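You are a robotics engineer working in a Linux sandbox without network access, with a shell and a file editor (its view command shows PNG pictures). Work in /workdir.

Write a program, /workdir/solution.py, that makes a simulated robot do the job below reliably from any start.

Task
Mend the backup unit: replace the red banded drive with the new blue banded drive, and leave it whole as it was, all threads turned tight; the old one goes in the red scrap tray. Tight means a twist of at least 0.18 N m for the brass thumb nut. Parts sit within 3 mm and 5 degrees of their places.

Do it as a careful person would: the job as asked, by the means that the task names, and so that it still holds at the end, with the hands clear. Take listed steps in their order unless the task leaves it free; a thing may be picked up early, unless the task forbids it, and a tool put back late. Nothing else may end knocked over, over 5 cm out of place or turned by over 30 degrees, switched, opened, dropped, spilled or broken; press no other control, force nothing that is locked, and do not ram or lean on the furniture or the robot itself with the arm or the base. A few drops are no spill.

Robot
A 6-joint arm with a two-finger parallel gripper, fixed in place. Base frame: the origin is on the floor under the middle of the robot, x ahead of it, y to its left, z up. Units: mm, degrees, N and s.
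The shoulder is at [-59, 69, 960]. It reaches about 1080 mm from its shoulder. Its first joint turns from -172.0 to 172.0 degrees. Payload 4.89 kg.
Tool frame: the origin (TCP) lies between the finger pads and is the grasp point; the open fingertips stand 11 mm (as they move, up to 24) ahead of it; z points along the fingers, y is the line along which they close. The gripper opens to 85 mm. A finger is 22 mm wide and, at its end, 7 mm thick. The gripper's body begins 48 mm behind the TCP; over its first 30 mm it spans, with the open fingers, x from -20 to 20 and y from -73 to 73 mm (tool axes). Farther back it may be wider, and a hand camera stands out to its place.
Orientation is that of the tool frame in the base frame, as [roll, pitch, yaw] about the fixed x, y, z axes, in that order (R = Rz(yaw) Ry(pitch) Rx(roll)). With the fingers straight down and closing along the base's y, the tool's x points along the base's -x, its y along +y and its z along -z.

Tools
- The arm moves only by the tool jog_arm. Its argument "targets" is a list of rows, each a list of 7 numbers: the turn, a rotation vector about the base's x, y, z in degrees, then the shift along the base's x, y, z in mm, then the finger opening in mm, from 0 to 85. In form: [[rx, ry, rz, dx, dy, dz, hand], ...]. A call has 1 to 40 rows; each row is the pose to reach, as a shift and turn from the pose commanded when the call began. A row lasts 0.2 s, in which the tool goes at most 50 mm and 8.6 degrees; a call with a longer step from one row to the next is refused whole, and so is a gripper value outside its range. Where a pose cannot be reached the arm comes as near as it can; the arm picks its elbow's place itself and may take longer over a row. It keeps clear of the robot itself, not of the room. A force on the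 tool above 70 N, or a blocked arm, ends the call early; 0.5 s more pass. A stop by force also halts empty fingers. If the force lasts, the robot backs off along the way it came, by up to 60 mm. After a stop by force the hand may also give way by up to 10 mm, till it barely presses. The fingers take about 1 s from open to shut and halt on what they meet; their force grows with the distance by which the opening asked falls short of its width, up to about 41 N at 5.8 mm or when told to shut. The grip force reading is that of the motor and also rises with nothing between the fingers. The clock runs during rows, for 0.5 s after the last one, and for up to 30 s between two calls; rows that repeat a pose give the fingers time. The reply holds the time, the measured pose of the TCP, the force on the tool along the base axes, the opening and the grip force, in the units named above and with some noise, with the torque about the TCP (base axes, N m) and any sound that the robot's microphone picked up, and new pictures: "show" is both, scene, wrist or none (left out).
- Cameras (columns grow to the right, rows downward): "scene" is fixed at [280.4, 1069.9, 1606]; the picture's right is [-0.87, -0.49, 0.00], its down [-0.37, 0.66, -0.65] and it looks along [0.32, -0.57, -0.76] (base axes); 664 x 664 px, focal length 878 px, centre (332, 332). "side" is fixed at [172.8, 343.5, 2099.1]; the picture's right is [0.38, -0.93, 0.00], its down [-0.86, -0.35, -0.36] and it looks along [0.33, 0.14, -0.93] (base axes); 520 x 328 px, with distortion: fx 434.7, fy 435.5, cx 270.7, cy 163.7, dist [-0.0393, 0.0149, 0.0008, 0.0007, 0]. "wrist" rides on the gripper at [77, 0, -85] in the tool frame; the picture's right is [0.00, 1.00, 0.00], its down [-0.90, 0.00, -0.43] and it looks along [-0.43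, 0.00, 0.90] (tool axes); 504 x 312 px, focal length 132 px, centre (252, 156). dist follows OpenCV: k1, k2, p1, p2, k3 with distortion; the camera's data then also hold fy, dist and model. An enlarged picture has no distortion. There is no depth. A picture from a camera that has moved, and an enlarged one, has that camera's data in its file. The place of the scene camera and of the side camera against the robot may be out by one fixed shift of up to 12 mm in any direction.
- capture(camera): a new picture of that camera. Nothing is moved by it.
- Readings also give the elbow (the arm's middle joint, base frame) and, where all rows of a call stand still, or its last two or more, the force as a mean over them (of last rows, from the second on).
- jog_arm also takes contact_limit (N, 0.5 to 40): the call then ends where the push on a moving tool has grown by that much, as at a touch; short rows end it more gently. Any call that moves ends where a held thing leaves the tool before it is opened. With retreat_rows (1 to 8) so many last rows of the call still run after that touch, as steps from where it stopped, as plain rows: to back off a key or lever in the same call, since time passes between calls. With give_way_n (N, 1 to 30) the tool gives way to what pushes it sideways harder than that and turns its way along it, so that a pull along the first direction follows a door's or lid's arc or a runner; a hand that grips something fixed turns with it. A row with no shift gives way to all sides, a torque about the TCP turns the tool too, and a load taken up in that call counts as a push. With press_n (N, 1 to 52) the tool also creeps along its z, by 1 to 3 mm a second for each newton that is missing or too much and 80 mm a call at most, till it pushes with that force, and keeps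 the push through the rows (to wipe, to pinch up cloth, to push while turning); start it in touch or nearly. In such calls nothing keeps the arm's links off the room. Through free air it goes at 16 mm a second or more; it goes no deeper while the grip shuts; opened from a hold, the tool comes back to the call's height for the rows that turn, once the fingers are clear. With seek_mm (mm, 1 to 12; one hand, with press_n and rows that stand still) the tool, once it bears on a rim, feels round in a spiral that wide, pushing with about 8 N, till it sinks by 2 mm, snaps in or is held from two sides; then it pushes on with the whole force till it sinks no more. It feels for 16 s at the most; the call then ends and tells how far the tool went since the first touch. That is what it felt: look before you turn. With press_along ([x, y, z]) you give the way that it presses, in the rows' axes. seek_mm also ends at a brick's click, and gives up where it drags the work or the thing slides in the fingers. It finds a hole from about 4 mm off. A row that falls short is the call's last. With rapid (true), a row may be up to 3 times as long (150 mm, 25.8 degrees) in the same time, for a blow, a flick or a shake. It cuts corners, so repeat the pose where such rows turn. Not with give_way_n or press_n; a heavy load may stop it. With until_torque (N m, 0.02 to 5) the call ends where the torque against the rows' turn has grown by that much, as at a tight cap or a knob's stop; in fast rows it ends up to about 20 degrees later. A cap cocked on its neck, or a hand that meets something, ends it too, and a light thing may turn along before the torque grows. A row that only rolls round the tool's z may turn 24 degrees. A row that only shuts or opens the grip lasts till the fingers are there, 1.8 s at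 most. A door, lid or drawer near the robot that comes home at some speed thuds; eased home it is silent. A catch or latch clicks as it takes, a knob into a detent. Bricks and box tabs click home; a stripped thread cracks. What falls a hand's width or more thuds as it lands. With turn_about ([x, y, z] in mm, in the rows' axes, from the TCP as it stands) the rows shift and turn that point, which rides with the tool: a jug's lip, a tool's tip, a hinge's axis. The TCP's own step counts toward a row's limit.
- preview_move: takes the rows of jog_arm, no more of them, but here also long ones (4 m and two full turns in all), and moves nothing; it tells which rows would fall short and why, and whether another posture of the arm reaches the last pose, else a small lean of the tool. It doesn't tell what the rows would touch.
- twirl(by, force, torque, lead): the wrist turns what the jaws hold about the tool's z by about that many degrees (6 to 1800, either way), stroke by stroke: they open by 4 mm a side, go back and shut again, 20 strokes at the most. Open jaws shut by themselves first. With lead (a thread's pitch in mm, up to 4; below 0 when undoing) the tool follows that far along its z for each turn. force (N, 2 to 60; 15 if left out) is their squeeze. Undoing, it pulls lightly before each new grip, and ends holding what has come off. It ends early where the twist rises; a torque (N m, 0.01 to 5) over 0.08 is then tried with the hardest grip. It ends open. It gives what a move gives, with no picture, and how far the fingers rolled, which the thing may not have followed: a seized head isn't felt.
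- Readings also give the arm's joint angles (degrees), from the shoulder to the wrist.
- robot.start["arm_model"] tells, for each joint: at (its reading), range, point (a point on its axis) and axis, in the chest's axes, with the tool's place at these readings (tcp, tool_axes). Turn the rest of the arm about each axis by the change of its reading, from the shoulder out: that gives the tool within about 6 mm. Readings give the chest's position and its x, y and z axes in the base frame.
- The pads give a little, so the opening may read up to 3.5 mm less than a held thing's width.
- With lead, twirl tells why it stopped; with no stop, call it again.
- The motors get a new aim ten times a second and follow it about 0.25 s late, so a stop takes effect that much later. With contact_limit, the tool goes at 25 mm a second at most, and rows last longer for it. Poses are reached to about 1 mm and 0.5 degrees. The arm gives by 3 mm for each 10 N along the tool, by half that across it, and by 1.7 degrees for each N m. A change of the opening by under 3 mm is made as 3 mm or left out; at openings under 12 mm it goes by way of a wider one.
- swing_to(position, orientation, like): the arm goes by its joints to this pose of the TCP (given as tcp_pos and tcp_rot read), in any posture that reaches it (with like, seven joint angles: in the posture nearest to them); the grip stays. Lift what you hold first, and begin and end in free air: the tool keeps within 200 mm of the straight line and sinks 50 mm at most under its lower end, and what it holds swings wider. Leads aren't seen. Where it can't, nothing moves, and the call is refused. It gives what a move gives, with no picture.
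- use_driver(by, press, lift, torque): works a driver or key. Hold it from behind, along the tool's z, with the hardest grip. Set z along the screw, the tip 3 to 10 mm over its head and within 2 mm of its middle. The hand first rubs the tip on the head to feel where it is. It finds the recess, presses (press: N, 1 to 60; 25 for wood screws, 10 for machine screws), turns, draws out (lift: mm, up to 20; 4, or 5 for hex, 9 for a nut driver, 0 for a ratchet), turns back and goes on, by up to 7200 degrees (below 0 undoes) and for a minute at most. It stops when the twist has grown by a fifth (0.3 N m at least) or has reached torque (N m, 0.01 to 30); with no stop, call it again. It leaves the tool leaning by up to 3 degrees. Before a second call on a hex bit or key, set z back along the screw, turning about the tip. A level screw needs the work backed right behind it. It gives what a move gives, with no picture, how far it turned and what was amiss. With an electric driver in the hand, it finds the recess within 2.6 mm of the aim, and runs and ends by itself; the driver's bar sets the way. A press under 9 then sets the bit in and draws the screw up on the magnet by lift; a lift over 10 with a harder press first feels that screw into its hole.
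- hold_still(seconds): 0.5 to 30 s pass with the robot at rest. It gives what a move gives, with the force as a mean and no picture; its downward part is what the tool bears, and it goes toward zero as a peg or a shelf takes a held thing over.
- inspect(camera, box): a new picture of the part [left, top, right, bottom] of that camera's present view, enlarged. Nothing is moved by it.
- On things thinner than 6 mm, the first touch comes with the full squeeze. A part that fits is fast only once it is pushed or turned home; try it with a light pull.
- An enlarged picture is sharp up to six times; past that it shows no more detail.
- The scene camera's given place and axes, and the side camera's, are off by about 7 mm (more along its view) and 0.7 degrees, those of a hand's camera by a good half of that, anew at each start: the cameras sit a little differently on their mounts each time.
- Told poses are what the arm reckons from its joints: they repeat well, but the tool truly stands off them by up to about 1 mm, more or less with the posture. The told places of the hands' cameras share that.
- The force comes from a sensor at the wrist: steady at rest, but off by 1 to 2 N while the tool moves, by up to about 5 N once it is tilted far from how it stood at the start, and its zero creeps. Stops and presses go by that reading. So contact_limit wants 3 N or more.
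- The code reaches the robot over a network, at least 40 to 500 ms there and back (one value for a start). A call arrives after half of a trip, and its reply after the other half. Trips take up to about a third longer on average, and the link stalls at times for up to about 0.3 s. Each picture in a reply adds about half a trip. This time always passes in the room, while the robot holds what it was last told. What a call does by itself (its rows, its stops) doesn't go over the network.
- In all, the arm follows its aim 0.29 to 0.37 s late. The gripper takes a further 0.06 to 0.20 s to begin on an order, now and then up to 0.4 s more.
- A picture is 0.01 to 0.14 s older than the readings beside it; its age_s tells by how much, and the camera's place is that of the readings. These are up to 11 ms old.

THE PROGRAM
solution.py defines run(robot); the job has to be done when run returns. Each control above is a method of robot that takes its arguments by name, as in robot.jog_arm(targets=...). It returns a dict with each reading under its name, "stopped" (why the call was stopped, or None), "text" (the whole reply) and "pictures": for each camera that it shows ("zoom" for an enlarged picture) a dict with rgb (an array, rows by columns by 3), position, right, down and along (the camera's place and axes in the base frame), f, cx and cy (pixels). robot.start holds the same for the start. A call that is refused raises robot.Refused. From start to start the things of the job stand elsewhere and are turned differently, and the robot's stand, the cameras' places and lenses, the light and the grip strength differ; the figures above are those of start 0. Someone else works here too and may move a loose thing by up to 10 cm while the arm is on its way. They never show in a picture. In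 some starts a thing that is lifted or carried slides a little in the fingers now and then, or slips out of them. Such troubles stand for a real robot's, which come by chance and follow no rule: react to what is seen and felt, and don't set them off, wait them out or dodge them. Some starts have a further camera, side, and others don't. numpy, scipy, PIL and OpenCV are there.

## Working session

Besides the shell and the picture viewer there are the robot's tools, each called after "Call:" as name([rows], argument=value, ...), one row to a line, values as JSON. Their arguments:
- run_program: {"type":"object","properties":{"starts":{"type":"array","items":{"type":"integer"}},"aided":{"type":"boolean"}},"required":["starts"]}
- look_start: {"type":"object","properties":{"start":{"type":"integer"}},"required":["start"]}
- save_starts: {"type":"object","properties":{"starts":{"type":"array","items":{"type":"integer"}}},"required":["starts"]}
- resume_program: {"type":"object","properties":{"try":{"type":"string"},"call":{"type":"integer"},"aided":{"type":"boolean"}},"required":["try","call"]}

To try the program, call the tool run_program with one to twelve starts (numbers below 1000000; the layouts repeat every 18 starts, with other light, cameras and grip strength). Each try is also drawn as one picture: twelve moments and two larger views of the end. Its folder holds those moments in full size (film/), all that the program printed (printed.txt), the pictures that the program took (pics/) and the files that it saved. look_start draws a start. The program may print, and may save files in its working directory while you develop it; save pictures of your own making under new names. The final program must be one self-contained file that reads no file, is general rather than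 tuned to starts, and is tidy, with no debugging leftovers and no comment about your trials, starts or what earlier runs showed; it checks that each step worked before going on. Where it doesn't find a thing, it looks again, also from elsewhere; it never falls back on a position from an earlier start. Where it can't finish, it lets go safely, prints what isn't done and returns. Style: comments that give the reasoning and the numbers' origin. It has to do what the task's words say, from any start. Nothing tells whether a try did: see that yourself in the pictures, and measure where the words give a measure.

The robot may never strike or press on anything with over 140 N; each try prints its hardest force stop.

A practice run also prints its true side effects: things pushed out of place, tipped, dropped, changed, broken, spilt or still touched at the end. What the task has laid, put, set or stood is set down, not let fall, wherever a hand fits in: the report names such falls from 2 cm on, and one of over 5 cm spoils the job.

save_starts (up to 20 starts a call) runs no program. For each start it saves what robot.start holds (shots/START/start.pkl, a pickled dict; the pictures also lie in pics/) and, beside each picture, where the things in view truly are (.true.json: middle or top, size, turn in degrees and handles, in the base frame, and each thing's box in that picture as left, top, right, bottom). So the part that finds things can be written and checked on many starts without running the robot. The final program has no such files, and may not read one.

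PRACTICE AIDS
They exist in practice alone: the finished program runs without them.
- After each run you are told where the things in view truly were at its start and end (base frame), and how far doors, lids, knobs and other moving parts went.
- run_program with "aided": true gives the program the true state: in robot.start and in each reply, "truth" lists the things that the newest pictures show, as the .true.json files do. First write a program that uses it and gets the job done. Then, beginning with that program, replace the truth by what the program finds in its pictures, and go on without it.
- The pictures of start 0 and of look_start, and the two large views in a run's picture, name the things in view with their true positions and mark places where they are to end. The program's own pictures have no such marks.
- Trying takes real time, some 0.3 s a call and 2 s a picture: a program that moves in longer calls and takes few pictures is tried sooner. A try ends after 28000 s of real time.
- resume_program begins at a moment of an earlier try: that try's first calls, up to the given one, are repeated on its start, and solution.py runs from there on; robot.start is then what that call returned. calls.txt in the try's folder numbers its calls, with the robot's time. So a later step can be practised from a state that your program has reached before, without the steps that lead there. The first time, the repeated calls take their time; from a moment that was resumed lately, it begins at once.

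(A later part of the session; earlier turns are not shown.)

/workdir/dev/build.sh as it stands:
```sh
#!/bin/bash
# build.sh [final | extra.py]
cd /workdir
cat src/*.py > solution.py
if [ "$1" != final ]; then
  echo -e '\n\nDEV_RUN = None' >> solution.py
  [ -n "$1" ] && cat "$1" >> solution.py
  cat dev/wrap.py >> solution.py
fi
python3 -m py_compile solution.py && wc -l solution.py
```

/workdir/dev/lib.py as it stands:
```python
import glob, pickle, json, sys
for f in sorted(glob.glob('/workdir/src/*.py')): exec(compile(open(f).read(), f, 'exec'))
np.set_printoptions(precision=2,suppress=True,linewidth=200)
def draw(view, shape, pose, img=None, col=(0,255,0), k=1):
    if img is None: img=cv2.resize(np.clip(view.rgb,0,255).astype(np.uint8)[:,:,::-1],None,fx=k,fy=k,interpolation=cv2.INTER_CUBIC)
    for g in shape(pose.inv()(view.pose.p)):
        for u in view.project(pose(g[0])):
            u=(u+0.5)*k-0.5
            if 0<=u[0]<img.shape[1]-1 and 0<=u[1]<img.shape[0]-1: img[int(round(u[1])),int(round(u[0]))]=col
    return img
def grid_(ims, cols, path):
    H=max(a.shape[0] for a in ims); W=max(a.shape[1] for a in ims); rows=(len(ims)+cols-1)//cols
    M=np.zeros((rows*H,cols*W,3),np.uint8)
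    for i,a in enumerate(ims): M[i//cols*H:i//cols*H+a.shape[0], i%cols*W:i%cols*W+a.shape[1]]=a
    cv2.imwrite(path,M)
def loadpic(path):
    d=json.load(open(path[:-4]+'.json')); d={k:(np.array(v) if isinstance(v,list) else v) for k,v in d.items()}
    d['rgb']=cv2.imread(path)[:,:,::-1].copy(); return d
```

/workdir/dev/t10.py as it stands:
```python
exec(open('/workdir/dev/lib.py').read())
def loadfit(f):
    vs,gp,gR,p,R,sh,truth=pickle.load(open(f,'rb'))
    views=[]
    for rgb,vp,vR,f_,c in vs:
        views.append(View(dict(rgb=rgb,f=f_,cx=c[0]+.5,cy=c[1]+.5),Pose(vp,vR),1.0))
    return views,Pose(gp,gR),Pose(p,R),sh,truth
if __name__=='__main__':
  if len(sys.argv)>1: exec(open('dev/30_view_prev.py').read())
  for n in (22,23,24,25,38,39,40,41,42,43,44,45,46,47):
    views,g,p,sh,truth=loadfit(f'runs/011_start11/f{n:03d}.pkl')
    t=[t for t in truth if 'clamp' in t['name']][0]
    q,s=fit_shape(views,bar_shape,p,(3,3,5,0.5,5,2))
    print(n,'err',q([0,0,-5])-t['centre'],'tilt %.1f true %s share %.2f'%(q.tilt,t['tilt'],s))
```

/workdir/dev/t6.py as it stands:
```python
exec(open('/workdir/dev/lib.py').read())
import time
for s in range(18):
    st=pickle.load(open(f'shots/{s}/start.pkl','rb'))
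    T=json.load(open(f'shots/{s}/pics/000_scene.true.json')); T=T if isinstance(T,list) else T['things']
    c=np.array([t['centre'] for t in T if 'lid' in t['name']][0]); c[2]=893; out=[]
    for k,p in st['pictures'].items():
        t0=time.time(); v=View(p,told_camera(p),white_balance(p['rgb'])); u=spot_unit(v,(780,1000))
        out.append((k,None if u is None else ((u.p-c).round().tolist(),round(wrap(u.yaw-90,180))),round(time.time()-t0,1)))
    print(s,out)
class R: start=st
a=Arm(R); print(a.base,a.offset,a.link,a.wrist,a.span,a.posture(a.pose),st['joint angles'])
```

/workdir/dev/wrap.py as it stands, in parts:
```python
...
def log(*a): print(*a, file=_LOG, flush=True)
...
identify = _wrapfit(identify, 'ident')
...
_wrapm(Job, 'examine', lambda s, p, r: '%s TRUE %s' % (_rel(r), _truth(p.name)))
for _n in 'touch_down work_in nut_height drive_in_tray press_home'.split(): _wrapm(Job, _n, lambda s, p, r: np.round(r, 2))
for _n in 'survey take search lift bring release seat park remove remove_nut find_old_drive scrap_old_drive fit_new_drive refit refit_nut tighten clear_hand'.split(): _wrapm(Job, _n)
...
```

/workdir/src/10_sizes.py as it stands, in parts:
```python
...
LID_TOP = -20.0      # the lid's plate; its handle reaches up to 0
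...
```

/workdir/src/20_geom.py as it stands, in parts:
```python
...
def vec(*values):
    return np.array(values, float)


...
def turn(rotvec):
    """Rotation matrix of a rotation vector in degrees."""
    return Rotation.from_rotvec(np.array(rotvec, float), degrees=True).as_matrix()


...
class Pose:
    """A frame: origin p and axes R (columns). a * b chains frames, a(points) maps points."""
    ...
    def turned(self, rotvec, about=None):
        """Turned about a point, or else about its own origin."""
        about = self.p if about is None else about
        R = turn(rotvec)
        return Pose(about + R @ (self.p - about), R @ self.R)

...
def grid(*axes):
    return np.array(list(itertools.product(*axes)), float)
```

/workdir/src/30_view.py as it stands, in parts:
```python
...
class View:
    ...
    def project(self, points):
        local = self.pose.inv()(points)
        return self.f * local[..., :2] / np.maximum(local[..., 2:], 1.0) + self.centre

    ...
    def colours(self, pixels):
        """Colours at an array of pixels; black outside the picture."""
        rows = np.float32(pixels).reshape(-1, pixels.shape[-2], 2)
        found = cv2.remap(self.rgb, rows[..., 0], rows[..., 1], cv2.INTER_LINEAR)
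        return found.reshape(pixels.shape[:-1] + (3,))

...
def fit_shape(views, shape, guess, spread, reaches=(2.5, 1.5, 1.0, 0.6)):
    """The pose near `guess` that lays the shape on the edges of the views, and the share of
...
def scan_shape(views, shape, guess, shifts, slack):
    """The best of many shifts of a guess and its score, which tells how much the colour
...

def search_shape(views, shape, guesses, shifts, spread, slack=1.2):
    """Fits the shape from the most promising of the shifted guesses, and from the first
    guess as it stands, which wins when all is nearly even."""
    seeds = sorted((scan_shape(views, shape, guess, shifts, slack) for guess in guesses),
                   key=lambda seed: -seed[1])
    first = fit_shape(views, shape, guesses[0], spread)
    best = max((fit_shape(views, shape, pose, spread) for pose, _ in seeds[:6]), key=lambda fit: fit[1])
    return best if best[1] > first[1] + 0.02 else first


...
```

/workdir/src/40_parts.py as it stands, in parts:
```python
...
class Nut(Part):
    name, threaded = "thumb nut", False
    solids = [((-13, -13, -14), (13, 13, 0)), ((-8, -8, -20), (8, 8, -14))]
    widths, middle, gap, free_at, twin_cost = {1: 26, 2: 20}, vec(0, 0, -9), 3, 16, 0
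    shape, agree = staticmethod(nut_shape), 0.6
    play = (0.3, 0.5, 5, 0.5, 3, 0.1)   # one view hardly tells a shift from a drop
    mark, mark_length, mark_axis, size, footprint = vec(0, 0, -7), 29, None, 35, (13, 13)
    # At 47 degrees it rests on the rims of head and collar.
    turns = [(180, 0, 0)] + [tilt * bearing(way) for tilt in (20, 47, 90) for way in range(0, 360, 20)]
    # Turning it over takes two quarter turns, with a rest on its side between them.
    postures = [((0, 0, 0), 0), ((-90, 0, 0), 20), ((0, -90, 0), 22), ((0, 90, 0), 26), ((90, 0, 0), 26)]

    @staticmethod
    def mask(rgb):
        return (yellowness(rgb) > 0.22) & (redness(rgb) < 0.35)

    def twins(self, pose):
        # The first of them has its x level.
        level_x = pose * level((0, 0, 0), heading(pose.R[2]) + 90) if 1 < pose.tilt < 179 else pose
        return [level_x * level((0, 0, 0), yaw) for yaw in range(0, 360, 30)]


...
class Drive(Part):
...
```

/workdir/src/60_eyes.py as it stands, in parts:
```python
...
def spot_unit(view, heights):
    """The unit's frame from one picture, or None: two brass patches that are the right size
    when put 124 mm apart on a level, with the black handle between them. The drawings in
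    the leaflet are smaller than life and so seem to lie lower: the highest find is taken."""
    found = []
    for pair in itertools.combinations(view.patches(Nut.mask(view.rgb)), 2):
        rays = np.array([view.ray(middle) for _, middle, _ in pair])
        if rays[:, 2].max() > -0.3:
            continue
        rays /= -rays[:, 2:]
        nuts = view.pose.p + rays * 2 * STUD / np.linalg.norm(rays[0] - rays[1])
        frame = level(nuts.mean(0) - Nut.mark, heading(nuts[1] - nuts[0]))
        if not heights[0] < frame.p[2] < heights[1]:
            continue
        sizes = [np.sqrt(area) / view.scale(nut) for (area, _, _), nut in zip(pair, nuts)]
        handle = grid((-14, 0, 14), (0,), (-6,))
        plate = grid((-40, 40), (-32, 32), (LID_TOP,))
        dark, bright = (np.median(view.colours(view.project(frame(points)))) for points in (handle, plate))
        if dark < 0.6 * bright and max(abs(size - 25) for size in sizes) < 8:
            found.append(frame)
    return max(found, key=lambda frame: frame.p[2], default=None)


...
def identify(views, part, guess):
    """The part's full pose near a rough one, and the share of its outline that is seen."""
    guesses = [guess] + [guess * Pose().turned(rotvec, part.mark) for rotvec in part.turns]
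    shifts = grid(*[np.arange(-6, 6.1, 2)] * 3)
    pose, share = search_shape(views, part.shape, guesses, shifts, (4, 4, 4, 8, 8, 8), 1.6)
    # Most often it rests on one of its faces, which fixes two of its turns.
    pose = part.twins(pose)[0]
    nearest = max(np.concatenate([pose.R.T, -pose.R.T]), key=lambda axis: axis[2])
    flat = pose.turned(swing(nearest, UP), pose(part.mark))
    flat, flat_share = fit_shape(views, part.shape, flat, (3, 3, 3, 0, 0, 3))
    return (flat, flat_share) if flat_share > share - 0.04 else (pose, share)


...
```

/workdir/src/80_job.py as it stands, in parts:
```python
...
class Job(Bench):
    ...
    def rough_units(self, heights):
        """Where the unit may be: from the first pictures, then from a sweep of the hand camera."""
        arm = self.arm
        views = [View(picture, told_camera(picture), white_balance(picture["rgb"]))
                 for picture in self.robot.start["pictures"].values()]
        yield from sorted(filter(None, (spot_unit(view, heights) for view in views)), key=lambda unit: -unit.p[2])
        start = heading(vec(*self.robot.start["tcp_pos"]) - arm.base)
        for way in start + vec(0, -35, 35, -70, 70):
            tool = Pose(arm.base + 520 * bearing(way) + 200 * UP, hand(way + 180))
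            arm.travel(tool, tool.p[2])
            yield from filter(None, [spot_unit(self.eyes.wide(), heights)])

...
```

View /workdir/dev/a.png

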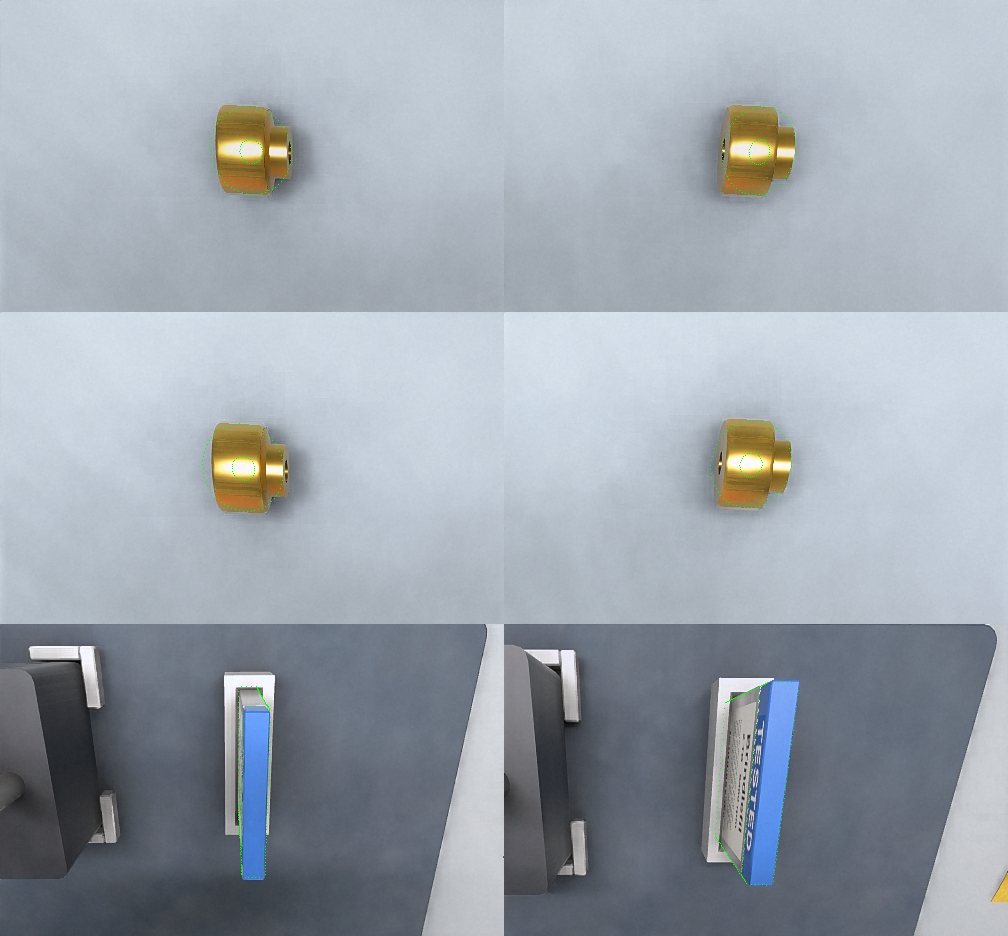

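```bash
cd /workdir && cat > dev/t13.py <<'EOF'
exec(open('/workdir/dev/t10.py').read().split("if __name__")[0])
import time
ims=[]; part=Nut()
for run_,n in (('011_start7',28),('011_start7',30)):
    views,g,p,sh,truth=loadfit(f'runs/{run_}/f{n:03d}.pkl')
    print(g.p, g(part.mark))
    guesses = [g] + [g * Pose().turned(rotvec, part.mark) for rotvec in part.turns]
    sc=[scan_shape(views,part.shape,q,grid(*[np.arange(-6, 6.1, 2)] * 3),1.6) for q in guesses]
    for q,s in sorted(sc,key=lambda a:-a[1])[:8]:
        f,sh=fit_shape(views,part.shape,q,(4,4,4,8,8,8)); print(' %.2f'%s,q.R[:,2],q([0,0,-10]),'->',f.R[:,2],f([0,0,-10]),'%.2f'%sh)
    for sg in (1,-1):
        R=turn([90*sg,0,0]); q=Pose(vec(347,504,753)-R@vec(0,0,-10),R); f,sh=fit_shape(views,part.shape,q,(4,4,4,8,8,8)); print('true',f.R[:,2],f([0,0,-10]),sh, scan_shape(views,part.shape,f,np.zeros((1,3)),1.6)[1])
        if sg==1: ims+=[draw(v,part.shape,f,k=3)[250:700,450:1050] for v in views]
grid_(ims,2,'dev/a.png')
EOF
python3 dev/t13.py
```

```text
[349.59 504.95 764.16] [349.59 504.95 757.16]
 0.95 [ 0.   -0.34  0.94] [347.59 505.98 748.34] -> [-0.04 -0.27  0.96] [348.19 505.79 747.68] 0.45
 0.94 [-0.34  0.06  0.94] [350.6  502.77 748.34] -> [-0.17  0.1   0.98] [349.18 502.25 748.76] 0.41
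 0.94 [0.   0.34 0.94] [347.59 499.92 748.34] -> [-0.03  0.35  0.94] [347.99 500.46 751.5 ] 0.53
 0.94 [-0.3  -0.17  0.94] [350.48 505.46 750.34] -> [-0.16 -0.21  0.97] [349.25 505.18 747.83] 0.41
 0.94 [0. 0. 1.] [347.59 502.95 748.16] -> [-0.03  0.01  1.  ] [348.05 502.89 748.63] 0.43
 0.94 [0.12 0.32 0.94] [347.24 499.99 748.34] -> [0.   0.35 0.94] [347.72 500.46 751.47] 0.52
 0.94 [ 0.22 -0.26  0.94] [344.93 505.74 748.34] -> [ 0.06 -0.25  0.97] [346.91 505.67 747.15] 0.43
 0.93 [-0.12 -0.32  0.94] [349.94 505.92 748.34] -> [-0.09 -0.25  0.96] [348.75 505.72 747.62] 0.43
true [-0.05 -1.   -0.01] [348.18 504.36 752.46] 0.8232758620689655 0.909585323064558
true [ 0.04  0.99 -0.13] [347.88 503.62 757.4 ] 0.4448818897637795 0.7969740081217981
[349.25 505.67 759.55] [349.25 505.67 752.55]
 0.95 [0.   0.34 0.94] [347.25 500.64 749.73] -> [-0.01  0.35  0.94] [347.85 500.52 751.42] 0.51
 0.94 [ 0.   -0.34  0.94] [347.25 506.7  751.73] -> [-0.04 -0.26  0.96] [348.17 505.76 747.39] 0.44
 0.94 [-0.22  0.26  0.94] [349.91 500.88 745.73] -> [-0.08  0.34  0.94] [348.5  500.7  750.54] 0.51
 0.94 [0.22 0.26 0.94] [346.59 500.88 747.73] -> [0.05 0.34 0.94] [347.35 500.7  750.66] 0.53
 0.94 [0. 0. 1.] [347.25 503.67 749.55] -> [-0.03  0.03  1.  ] [348.   502.86 748.59] 0.43
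 0.94 [-0.3  -0.17  0.94] [350.14 504.18 747.73] -> [-0.16 -0.21  0.96] [349.35 505.1  746.97] 0.42
 0.94 [-0.22 -0.26  0.94] [349.91 504.46 745.73] -> [-0.13 -0.24  0.96] [349.05 505.47 746.94] 0.44
 0.94 [-0.12  0.32  0.94] [349.6  500.71 749.73] -> [-0.04  0.35  0.94] [348.11 500.5  751.48] 0.52
true [-0.05 -1.   -0.01] [348.23 504.49 752.1 ] 0.8025210084033614 0.9120153948183982
true [ 0.06  0.99 -0.15] [347.83 503.5  756.53] 0.34615384615384615 0.7980490326881409
```

View /workdir/dev/a.png

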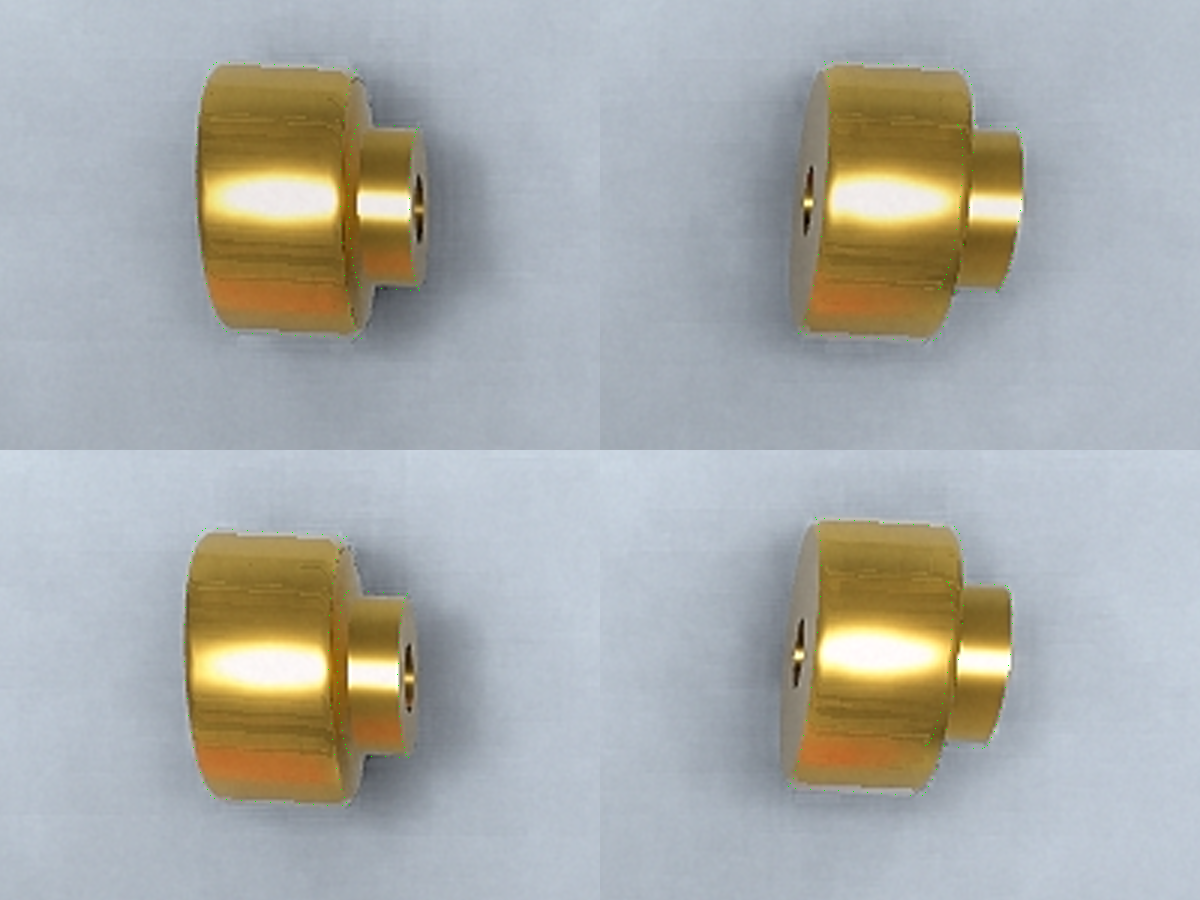

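```bash
cd /workdir && cat > dev/ed.py <<'EOF'
def sub(p, a, b):
    p = p if '/' in p else [f for f in __import__('glob').glob('/workdir/src/*.py') if f.split('/')[-1].startswith(p)][0]
    s=open(p).read(); assert s.count(a)==1, (p,s.count(a),a); open(p,'w').write(s.replace(a,b))
EOF
python3 - <<'EOF'
exec(open('dev/ed.py').read())
sub('30',"spread, slack=1.2):","spread, slack=1.2, tries=6):")
sub('30',"seeds[:6])","seeds[:tries])")
sub('60',"(4, 4, 4, 8, 8, 8), 1.6)","(4, 4, 4, 8, 8, 8), 1.6, 60)")
sub('40',"staticmethod(nut_shape), 0.6\n","staticmethod(nut_shape), 0.65\n")
sub('60','''        handle = grid((-14, 0, 14), (0,), (-6,))
        plate = grid((-40, 40), (-32, 32), (LID_TOP,))
        dark, bright = (np.median(view.colours(view.project(frame(points)))) for points in (handle, plate))
        if dark < 0.6 * bright and max(abs(size - 25) for size in sizes) < 8:
''','''        handle, plate = (view.colours(view.project(frame(points))) for points in (
            grid((-12, 0, 12), (0,), (-6,)), grid((-60, -30, 0, 30, 60), (-34, 34), (LID_TOP,))))
        # The plate is an even grey, but for glare and what the handle hides.
        bright = np.median(plate)
        even = np.mean(np.abs(np.log((plate + 1) / (bright + 1))).max(1) < 0.3)
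        if even > 0.65 and handle.mean(1).max() < 0.65 * bright and max(abs(size - 25) for size in sizes) < 8:
''')
sub('80','''        yield from sorted(filter(None, (spot_unit(view, heights) for view in views)), key=lambda unit: -unit.p[2])
''','''        found = list(filter(None, (spot_unit(view, heights) for view in views)))
        yield from sorted(found, key=lambda unit: -sum(np.linalg.norm(unit.p - other.p) < 60 for other in found))
''')
EOF
python3 dev/t6.py 2>&1 | head -18 | cut -c1-170
cat > dev/t13.py <<'EOF'
exec(open('/workdir/dev/t10.py').read().split("if __name__")[0])
import time
for run_,n,part in (('011_start7',28,Nut()),('011_start7',30,Nut()),('011_start11',31,Drive('b',blueness,1))):
    views,g,p,sh,truth=loadfit(f'runs/{run_}/f{n:03d}.pkl')
    t0=time.time(); q,s=identify(views,part,g); print(n,q([0,0,-10]),q.tilt,q.R[:,2],s,time.time()-t0)
EOF
python3 dev/t13.py; dev/build.sh
```

```text
0 [('scene', ([6.0, -2.0, 8.0], 0), 0.3), ('wrist', None, 0.1), ('side', ([9.0, -7.0, -0.0], -1), 0.1)]
1 [('scene', ([1.0, -4.0, 9.0], 0), 0.2), ('wrist', None, 0.0), ('side', ([-5.0, -13.0, -4.0], 0), 0.1)]
2 [('scene', ([5.0, 1.0, -33.0], -1), 0.2), ('wrist', ([-1.0, 2.0, -2.0], -1), 0.0), ('side', ([-8.0, -11.0, 16.0], 0), 0.1)]
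3 [('scene', ([-17.0, -15.0, 4.0], -1), 0.2), ('wrist', None, 0.1), ('side', ([5.0, 1.0, -2.0], 0), 0.1)]
4 [('scene', ([0.0, 4.0, 8.0], 0), 0.2), ('wrist', None, 0.1), ('side', ([7.0, 2.0, 4.0], 0), 0.1)]
5 [('scene', ([-1.0, 2.0, -1.0], -1), 0.2), ('wrist', None, 0.1), ('side', ([8.0, 3.0, -8.0], 0), 0.1)]
6 [('scene', ([-1.0, -11.0, 13.0], 0), 0.2), ('wrist', ([7.0, 6.0, -7.0], -1), 0.1), ('side', ([-2.0, -2.0, -8.0], -1), 0.1)]
7 [('scene', ([-10.0, 10.0, -5.0], 0), 0.2), ('wrist', None, 0.1), ('side', ([-3.0, -2.0, -6.0], 0), 0.1)]
8 [('scene', ([-4.0, 1.0, 1.0], 0), 0.2), ('wrist', None, 0.1), ('side', ([-1.0, -8.0, -7.0], 1), 0.1)]
9 [('scene', ([-6.0, 2.0, -5.0], 0), 0.2), ('wrist', None, 0.1), ('side', ([-2.0, 8.0, -0.0], 0), 0.1)]
10 [('scene', ([-2.0, 1.0, -11.0], -1), 0.2), ('wrist', None, 0.1), ('side', ([-0.0, -3.0, 5.0], 0), 0.1)]
11 [('scene', ([4.0, -5.0, 1.0], 0), 0.2), ('wrist', ([9.0, 7.0, -4.0], 0), 0.1), ('side', ([-2.0, 2.0, 5.0], 0), 0.1)]
12 [('scene', ([-8.0, -2.0, 18.0], 0), 0.2), ('wrist', ([-8.0, 8.0, 4.0], 0), 0.1), ('side', ([0.0, -3.0, -8.0], 0), 0.1)]
13 [('scene', ([13.0, 11.0, -15.0], -1), 0.2), ('wrist', ([8.0, -2.0, -8.0], 0), 0.1), ('side', ([-2.0, 2.0, -4.0], 0), 0.1)]
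14 [('scene', ([-12.0, 11.0, 2.0], 0), 0.2), ('wrist', ([2.0, 8.0, 4.0], 0), 0.1), ('side', ([-6.0, -13.0, -0.0], 0), 0.1)]
15 [('scene', ([3.0, -1.0, -13.0], 0), 0.2), ('wrist', None, 0.1), ('side', ([-4.0, -10.0, 21.0], 0), 0.1)]
16 [('scene', ([-3.0, 5.0, 8.0], 1), 0.2), ('wrist', ([18.0, 2.0, -12.0], 1), 0.1), ('side', ([1.0, -3.0, -1.0], 0), 0.1)]
17 [('scene', ([-10.0, 10.0, -2.0], 0), 0.2), ('wrist', ([4.0, 9.0, -5.0], 0), 0.1), ('side', ([5.0, -0.0, 7.0], 0), 0.1)]
28 [348.17 504.37 752.47] 90.46082084369687 [-0.04 -1.   -0.01] 0.8232758620689655 2.2653250694274902
30 [348.23 504.5  752.  ] 90.47874815522756 [-0.05 -1.   -0.01] 0.8109243697478992 2.340726613998413
31 [565.73 723.96 836.93] 0.0 [-0. -0.  1.] 0.7905982905982906 7.525174856185913
1732 solution.py
```

Call:
run_program(starts=[11,4,15,7,0,1], aided=true)

```text
start 11: the program ran to its end; ended at 321 s after 168 calls; force stops 0; side effects: none; picture: runs/012_start11/film.png
truly, at the start (base frame, mm): silver unit lid middle [565.0, 554.0, 859.0], turned -90.0 degrees; blue banded drive middle [565.0, 724.0, 800.0], turned -90.0 degrees; brass thumb nut middle [565.0, 616.0, 883.0], turned -90.0 degrees; brass thumb nut middle [565.0, 492.0, 883.0], turned -90.0 degrees; red scrap tray top [565.0, 349.0, 754.0], turned 90.0 degrees; teal staff t-shirt middle [761.0, 116.0, 796.0], its own corners (two of the hem, then the upper outer ends) [[672.0, 142.0, 746.0], [721.0, 124.0, 745.0], [664.0, 57.0, 759.0], [693.0, 67.0, 745.0]], the middle of its top edge [799.0, 119.0, 840.0], 10% lying open; red scrap tray middle [565.0, 349.0, 763.0], turned -90.0 degrees; white washing tub middle [762.0, 117.0, 780.0], turned -90.0 degrees; white plug middle [452.0, -4.0, 744.0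], turned 0.0 degrees; mini computer middle [595.0, -89.0, 770.0], turned -90.0 degrees
truly, at the end (base frame, mm): silver unit lid middle [369.0, 402.0, 774.0], turned -90.0 degrees; blue banded drive middle [565.0, 586.0, 810.0], turned -90.0 degrees; blue banded drive middle [565.0, 724.0, 800.0], turned -90.0 degrees; blue banded drive middle [565.0, 522.0, 810.0], turned -90.0 degrees; brass thumb nut middle [402.0, 554.0, 750.0], turned 48.0 degrees; brass thumb nut middle [400.0, 645.0, 750.0], turned 48.0 degrees; red banded drive middle [565.0, 554.0, 810.0], turned -90.0 degrees; red scrap tray top [565.0, 349.0, 754.0], turned 90.0 degrees; red scrap tray middle [565.0, 349.0, 763.0], turned -90.0 degrees; backup unit middle [565.0, 554.0, 817.0], turned -90.0 degrees; teal staff t-shirt middle [761.0, 116.0, 796.0], its own corners (two of the hem, then the upper outer ends) [[672.0, 142.0, 746.0], [721.0, 124.0, 745.0], [664.0, 57.0, 759.0], [693.0, 67.0, 745.0]], the middle of its top edge [799.0, 119.0, 840.0], 10% lying open; repair parts board middle [620.0, 554.0, 760.0], turned -90.0 degrees; white washing tub middle [762.0, 117.0, 780.0], turned -90.0 degrees; backup unit leaflet middle [890.0, 587.0, 873.0], turned -85.0 degrees
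nc(a, 'round', decimals=decimals, out=out)
    return _wrapit(obj, method, *args, **kwds)
    result = getattr(arr, method)(*args, **kwds)
numpy._core._exceptions._UFuncOutputCastingError: Cannot cast ufunc 'multiply' output from dtype('float64') to dtype('bool') with casting rule 'same_kind'

start 4: the program ran to its end; ended at 446 s after 189 calls; force stops 0; side effects: none; picture: runs/012_start4/film.png
truly, at the start (base frame, mm): silver unit lid middle [565.0, 704.0, 859.0], turned -90.0 degrees; blue banded drive middle [565.0, 874.0, 800.0], turned -90.0 degrees; brass thumb nut middle [565.0, 766.0, 883.0], turned -90.0 degrees; brass thumb nut middle [565.0, 642.0, 883.0], turned -90.0 degrees; red scrap tray top [565.0, 499.0, 754.0], turned 90.0 degrees
truly, at the end (base frame, mm): yellow clamp bar middle [325.0, 705.0, 745.0], turned -90.0 degrees; silver unit lid middle [372.0, 465.0, 774.0], turned -90.0 degrees; blue banded drive middle [565.0, 736.0, 810.0], turned -90.0 degrees; blue banded drive middle [565.0, 874.0, 800.0], turned -90.0 degrees; blue banded drive middle [565.0, 672.0, 810.0], turned -90.0 degrees; brass thumb nut middle [400.0, 704.0, 750.0], turned 1.0 degrees; brass thumb nut middle [401.0, 613.0, 750.0], turned 45.0 degrees; red banded drive middle [565.0, 704.0, 810.0], turned -90.0 degrees; red scrap tray top [565.0, 499.0, 754.0], turned 90.0 degrees; red scrap tray middle [565.0, 499.0, 763.0], turned -90.0 degrees; backup unit middle [565.0, 704.0, 817.0], turned -90.0 degrees; teal staff t-shirt middle [761.0, 266.0, 796.0], its own corners (two of the hem, then the upper outer ends) [[672.0, 292.0, 746.0], [721.0, 274.0, 745.0], [664.0, 207.0, 759.0], [693.0, 217.0, 745.0]], the middle of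 its top edge [799.0, 269.0, 840.0], 10% lying open; repair parts board middle [620.0, 704.0, 760.0], turned -90.0 degrees; white washing tub middle [762.0, 267.0, 780.0], turned -90.0 degrees; backup unit leaflet middle [899.0, 722.0, 873.0], turned -85.0 degrees
nc(a, 'round', decimals=decimals, out=out)
    return _wrapit(obj, method, *args, **kwds)
    result = getattr(arr, method)(*args, **kwds)
numpy._core._exceptions._UFuncOutputCastingError: Cannot cast ufunc 'multiply' output from dtype('float64') to dtype('bool') with casting rule 'same_kind'

start 15: the program ran to its end; ended at 1661 s after 1240 calls; force stops 0; side effects: backup nut1 on the floor; picture: runs/012_start15/film.png
truly, at the start (base frame, mm): silver unit lid middle [615.0, 654.0, 859.0], turned -90.0 degrees; blue banded drive middle [615.0, 824.0, 800.0], turned -90.0 degrees; brass thumb nut middle [615.0, 716.0, 883.0], turned -90.0 degrees; brass thumb nut middle [615.0, 592.0, 883.0], turned -90.0 degrees; red scrap tray top [615.0, 449.0, 754.0], turned 90.0 degrees
truly, at the end (base frame, mm): silver unit lid middle [615.0, 654.0, 859.0], turned -90.0 degrees; blue banded drive middle [615.0, 824.0, 800.0], turned -90.0 degrees; brass thumb nut middle [-117.0, 30.0, 13.0], turned 30.0 degrees; brass thumb nut middle [615.0, 592.0, 883.0], turned -90.0 degrees; red scrap tray top [615.0, 449.0, 754.0], turned 90.0 degrees; teal staff t-shirt middle [811.0, 216.0, 796.0], its own corners (two of the hem, then the upper outer ends) [[722.0, 242.0, 746.0], [771.0, 224.0, 745.0], [714.0, 157.0, 759.0], [743.0, 167.0, 745.0]], the middle of its top edge [849.0, 219.0, 840.0], 10% lying open; white washing tub middle [812.0, 217.0, 780.0], turned -90.0 degrees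; red scrap tray middle [615.0, 449.0, 763.0], turned -90.0 degrees; backup unit middle [615.0, 654.0, 817.0], turned -90.0 degrees; repair parts board middle [670.0, 654.0, 760.0], turned -90.0 degrees; backup unit leaflet middle [962.0, 703.0, 873.0], turned -88.0 degrees
Trying again: the thumb nut slipped out of the fingers.
Trying again: the thumb nut is not to be found.
Trying again: the thumb nut is not to be found.
Trying again: the thumb nut is not to be found.
Trying again: the thumb nut is not to be found.
Trying again: the thumb nut is not to be found.
Trying again: the thumb nut is not to be found.
Trying again: the thumb nut is not to be found.
Trying again: the thumb nut is not to be found.
Trying again: the thumb nut is not to be found.
Stopped: the thumb nut is not to be found. Not done: take off the first nut; take off the second nut; take off the lid; take off the clamp bar; find the old drive; lay the old drive in the tray; put in the new drive; put back the clamp bar; put back the lid; put back the first nut; put back the second nut; tighten the second nut; tighten the first nut.

start 7: the program ran to its end; ended at 315 s after 175 calls; force stops 0; side effects: none; picture: runs/012_start7/film.png
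truly, at the start (base frame, mm): silver unit lid middle [515.0, 654.0, 859.0], turned -90.0 degrees; blue banded drive middle [515.0, 824.0, 800.0], turned -90.0 degrees; brass thumb nut middle [515.0, 716.0, 883.0], turned -90.0 degrees; brass thumb nut middle [515.0, 592.0, 883.0], turned -90.0 degrees; red scrap tray top [515.0, 449.0, 754.0], turned 90.0 degrees; mini computer middle [545.0, 11.0, 770.0], turned -90.0 degrees; teal staff t-shirt middle [711.0, 217.0, 796.0], its own corners (two of the hem, then the upper outer ends) [[622.0, 243.0, 746.0], [670.0, 224.0, 745.0], [614.0, 157.0, 759.0], [643.0, 167.0, 745.0]], the middle of its top edge [749.0, 220.0, 840.0], 10% lying open; white plug middle [402.0, 96.0, 744.0], turned 0.0 degrees; white washing tub middle [712.0, 217.0, 780.0], turned -90.0 degrees; black plug middle [350.0, 96.0, 745.0], turned 0.0 degrees; test console middle [545.0, -201.0, 796.0], turned -90.0 degrees; blue plug middle [298.0, 98.0, 746.0], turned 0.0 degrees; red plug middle [246.0, 96.0, 745.0], turned 0.0 degrees
truly, at the end (base frame, mm): yellow clamp bar middle [352.0, 414.0, 745.0], turned -90.0 degrees; silver unit lid middle [322.0, 806.0, 774.0], turned -90.0 degrees; blue banded drive middle [515.0, 686.0, 810.0], turned -90.0 degrees; blue banded drive middle [515.0, 824.0, 800.0], turned -90.0 degrees; blue banded drive middle [515.0, 622.0, 810.0], turned -90.0 degrees; brass thumb nut middle [351.0, 654.0, 750.0], turned 47.0 degrees; brass thumb nut middle [351.0, 561.0, 750.0], turned 44.0 degrees; red banded drive middle [515.0, 654.0, 810.0], turned -90.0 degrees; red scrap tray top [515.0, 449.0, 754.0], turned 90.0 degrees; red scrap tray middle [515.0, 449.0, 763.0], turned -90.0 degrees; backup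 unit middle [515.0, 654.0, 817.0], turned -90.0 degrees; teal staff t-shirt middle [711.0, 217.0, 796.0], its own corners (two of the hem, then the upper outer ends) [[622.0, 243.0, 746.0], [670.0, 224.0, 745.0], [614.0, 157.0, 759.0], [643.0, 167.0, 745.0]], the middle of its top edge [749.0, 220.0, 840.0], 10% lying open; repair parts board middle [570.0, 654.0, 760.0], turned -90.0 degrees; white washing tub middle [712.0, 217.0, 780.0], turned -90.0 degrees; backup unit leaflet middle [836.0, 648.0, 873.0], turned -97.0 degrees
nc(a, 'round', decimals=decimals, out=out)
    return _wrapit(obj, method, *args, **kwds)
    result = getattr(arr, method)(*args, **kwds)
numpy._core._exceptions._UFuncOutputCastingError: Cannot cast ufunc 'multiply' output from dtype('float64') to dtype('bool') with casting rule 'same_kind'

start 0: the program ran to its end; ended at 312 s after 168 calls; force stops 0; side effects: none; picture: runs/012_start0/film.png
truly, at the start (base frame, mm): silver unit lid middle [615.0, 604.0, 859.0], turned -90.0 degrees; blue banded drive middle [615.0, 774.0, 800.0], turned -90.0 degrees; brass thumb nut middle [615.0, 666.0, 883.0], turned -90.0 degrees; brass thumb nut middle [615.0, 542.0, 883.0], turned -90.0 degrees; red scrap tray top [615.0, 399.0, 754.0], turned 90.0 degrees
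truly, at the end (base frame, mm): yellow clamp bar middle [379.0, 652.0, 745.0], turned -90.0 degrees; silver unit lid middle [420.0, 452.0, 774.0], turned -90.0 degrees; blue banded drive middle [615.0, 636.0, 810.0], turned -90.0 degrees; blue banded drive middle [615.0, 774.0, 800.0], turned -90.0 degrees; blue banded drive middle [615.0, 572.0, 810.0], turned -90.0 degrees; brass thumb nut middle [459.0, 604.0, 750.0], turned 48.0 degrees; brass thumb nut middle [455.0, 696.0, 750.0], turned 52.0 degrees; red banded drive middle [615.0, 604.0, 810.0], turned -90.0 degrees; red scrap tray top [615.0, 399.0, 754.0], turned 90.0 degrees; red scrap tray middle [615.0, 399.0, 763.0], turned -90.0 degrees; backup unit middle [615.0, 604.0, 817.0], turned -90.0 degrees; teal staff t-shirt middle [811.0, 166.0, 796.0], its own corners (two of the hem, then the upper outer ends) [[722.0, 192.0, 746.0], [771.0, 174.0, 745.0], [714.0, 107.0, 759.0], [743.0, 117.0, 745.0]], the middle of its top edge [849.0, 169.0, 840.0], 10% lying open; repair parts board middle [670.0, 604.0, 760.0], turned -90.0 degrees; backup unit leaflet middle [943.0, 535.0, 873.0], turned -81.0 degrees; white washing tub middle [812.0, 167.0, 780.0], turned -90.0 degrees
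nc(a, 'round', decimals=decimals, out=out)
    return _wrapit(obj, method, *args, **kwds)
    result = getattr(arr, method)(*args, **kwds)
numpy._core._exceptions._UFuncOutputCastingError: Cannot cast ufunc 'multiply' output from dtype('float64') to dtype('bool') with casting rule 'same_kind'

start 1: the program ran to its end; ended at 334 s after 178 calls; force stops 0; side effects: none; picture: runs/012_start1/film.png
truly, at the start (base frame, mm): silver unit lid middle [515.0, 654.0, 859.0], turned -90.0 degrees; blue banded drive middle [515.0, 824.0, 800.0], turned -90.0 degrees; brass thumb nut middle [515.0, 716.0, 883.0], turned -90.0 degrees; brass thumb nut middle [515.0, 592.0, 883.0], turned -90.0 degrees; red scrap tray top [515.0, 449.0, 754.0], turned 90.0 degrees
truly, at the end (base frame, mm): yellow clamp bar middle [286.0, 817.0, 745.0], turned -90.0 degrees; silver unit lid middle [320.0, 438.0, 774.0], turned -90.0 degrees; blue banded drive middle [515.0, 686.0, 810.0], turned -90.0 degrees; blue banded drive middle [515.0, 824.0, 800.0], turned -90.0 degrees; blue banded drive middle [515.0, 622.0, 810.0], turned -90.0 degrees; brass thumb nut middle [347.0, 681.0, 750.0], turned 46.0 degrees; brass thumb nut middle [347.0, 590.0, 750.0], turned 49.0 degrees; red banded drive middle [515.0, 654.0, 810.0], turned -90.0 degrees; red scrap tray top [515.0, 449.0, 754.0], turned 90.0 degrees; red scrap tray middle [515.0, 449.0, 763.0], turned -90.0 degrees; backup unit middle [515.0, 654.0, 817.0], turned -90.0 degrees; repair parts board middle [570.0, 654.0, 760.0], turned -90.0 degrees; teal staff t-shirt middle [711.0, 216.0, 796.0], its own corners (two of the hem, then the upper outer ends) [[622.0, 242.0, 746.0], [671.0, 224.0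, 745.0], [614.0, 157.0, 759.0], [643.0, 167.0, 745.0]], the middle of its top edge [749.0, 219.0, 840.0], 10% lying open; backup unit leaflet middle [850.0, 606.0, 873.0], turned -89.0 degrees; white washing tub middle [712.0, 217.0, 780.0], turned -90.0 degrees
nc(a, 'round', decimals=decimals, out=out)
    return _wrapit(obj, method, *args, **kwds)
    result = getattr(arr, method)(*args, **kwds)
numpy._core._exceptions._UFuncOutputCastingError: Cannot cast ufunc 'multiply' output from dtype('float64') to dtype('bool') with casting rule 'same_kind'
```

```bash
cd /workdir; sed -i "s/lambda s, p, r: np.round(r, 2))/lambda s, p, r: round(float(r), 2))/" dev/wrap.py; awk '/> lift/,/> search/' runs/012_start15/log.txt | cut -c1-220 | head -30; echo; grep -h -B12 -A3 "slipped" runs/011_start7/log.txt | grep -v fit | cut -c1-200 | head -50; cat runs/012_start15/calls.txt | sed -n 75,100p | cut -c1-200
```

```text
> lift thumb nut []
  #79 t211.9 [612.  712.3 927.9] [-179.6, 19.9, -127.5] F [ 0.  -0.1 -1.6] Mz -0.01 w 25.3  
  #80 t213.1 [612.  712.3 936.8] [-179.6, 19.9, -127.5] F [ 0.1  0.1 -1.7] Mz 0.00 w 25.3  
    fit15 share 0.66 moved [ 0.7  0.  -1.2] rv[-0.  -0.5  0. ] -> [0.7 0.  4.3] yaw 25.8 tilt 0.4  (0.2s)
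   < in_hand held [-2.1  0.  11.9] rv[ -35.9 -156.8    6.1] at [615.6 717.  926.2] yaw 78.1 tilt 0.6 TRUE [615.0, 716.0, 917.0] y-145.0 t0 | [615.0, 592.0, 883.0] y-90.0 t0
> park thumb nut []
> bring thumb nut [0.0]
   < choose w26 goal [450.9 653.7 760.2] yaw 90.2 tilt 0.0 tool -20@-116
  #83 t216.0 [611.9 712.2 939.5] [-179.6, 19.9, -127.5] F [-0.2  0.1 -1.8] Mz -0.02 w 25.3  
  #84 t218.0 [480.  660.5 938.7] [179.8, 19.6, -118.1] F [ 0.   0.2 -0.7] Mz 0.00 w 0.0 stopped in row 6: the held thing left th thud
!! Mishap the thumb nut slipped out of the fingers
> clear_hand  []
> remove_nut thumb nut [62.0]
> search thumb nut []

  #119 t236.8 [514.5 592.2 935.7] [-179.9, -0.2, 26.7] F [ 0.   0.3 -1.4] Mz 0.00 w 25.2 gf 33.9  
> in_hand thumb nut []
   < in_hand True held [-0.1 -0.   7.9] rv[-180.     0.     0.4] TRUE [351.0, 654.0, 750.0] y43.0 t0 | [514.0, 592.0, 917.0] y43.0 t0
> park  []
> bring  [75, 12]
  #122 t240.2 [351.3 562.2 937.9] [-179.9, 0.3, 30.3] F [ 0.5  0.3 -0.7] Mz 0.00 w 25.2 gf 33.9  
  #123 t241.9 [351.6 562.6 843.7] [-179.9, 0.3, 30.3] F [ 0.   0.6 -0.9] Mz 0.02 w 25.2 gf 33.4  
> in_hand thumb nut []
   < in_hand True held [-0.1 -0.   8. ] rv[-179.9    0.     0.3] TRUE [351.0, 654.0, 750.0] y43.0 t0 | [351.0, 562.0, 825.0] y46.0 t1
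  #126 t245.2 [350.9 562.8 807.5] [179.7, 0.4, 29.9] F [-0.2  0.6 -0.3] Mz 0.01 w 0.0 gf 24.3 stopped in row 8: the held thing left the tool; the commande 
!! Mishap the thumb nut slipped out of the fingers
> free_hand  []
  #127 t246.8 [350.9 562.6 939.5] [179.7, 0.3, 29.9] F [-0.5  0.5 -0.9] Mz 0.01 w 0.0 gf 24.5  
> remove_nut thumb nut [-62.0]
--
   < confirm [352.  562.8 759.8] yaw -1.8 tilt 0.8 TRUE [351.0, 654.0, 750.0] y43.0 t0 | [351.0, 562.0, 750.0] y45.0 t0
  #236 t359.3 [351.7 562.6 788.3] [-179.8, 1.2, 178.5] F [0.4 0.  0.5] Mz 0.02 w 43.6 gf 0.1  
  #237 t360.4 [351.9 562.6 788.4] [180.0, 0.5, 178.0] F [0.4 0.4 0. ] Mz 0.01 w 43.6 gf 0.0  
  #238 t362.1 [351.9 563.2 766.6] [-179.5, 0.7, 178.0] F [ 0.3  0.5 -0.4] Mz 0.00 w 43.6 gf 0.1  
  #239 t363.1 [351.7 563.3 766.7] [-179.8, 1.2, 178.5] F [ 0.4  0.5 -0.2] Mz 0.02 w 43.6 gf 0.1  
  #240 t364.2 [352.1 562.4 766.8] [180.0, 0.5, 178.0] F [ 0.2 -0.3  0.3] Mz 0.01 w 43.6 gf 0.1  
  #241 t365.3 [352.2 562.4 765.6] [-179.5, 0.8, 178.5] F [0.4 0.4 0.3] Mz 0.02 w 43.6 gf 0.0  
  #242 t366.8 [352.3 562.4 765.8] [-179.6, 0.8, 178.5] F [0.2 0.2 0.3] Mz 0.01 w 25.2 gf 33.2  
> lift thumb nut []
  #243 t368.3 [352.  562.2 782.3] [-179.6, 0.8, 178.5] F [ 0.7 -0.2 -1.3] Mz 0.01 w 25.2 gf 33.8  
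  #244 t370.4 [352.  562.8 935.4] [-179.5, 0.7, 178.5] F [ 0.3  0.8 -0.5] Mz 0.00 w 0.0 gf 15.2 stopped in row 7: the held thing left the tool; the commande thud
!! Mishap the thumb nut slipped out of the fingers
> free_hand  []
  #245 t371.5 [352.  562.6 939.4] [-179.6, 0.8, 178.5] F [ 0.3  0.4 -1.2] Mz -0.01 w 0.0 gf 27.5  
> remove_nut thumb nut [-62.0]
75 201.0 s jog_arm
76 206.2 s jog_arm
77 207.4 s jog_arm
78 210.4 s jog_arm
79 211.9 s jog_arm
80 213.1 s jog_arm
81 214.3 s hold_still
82 214.4 s inspect
83 216.0 s jog_arm
84 218.0 s jog_arm
85 220.8 s jog_arm
86 221.9 s hold_still
87 222.1 s inspect
88 223.9 s jog_arm
89 225.1 s hold_still
90 225.2 s inspect
91 227.1 s jog_arm
92 228.3 s hold_still
93 228.4 s inspect
94 230.0 s jog_arm
95 231.1 s hold_still
96 231.3 s inspect
97 232.9 s jog_arm
98 234.1 s hold_still
99 234.2 s inspect
100 239.0 s jog_arm
```

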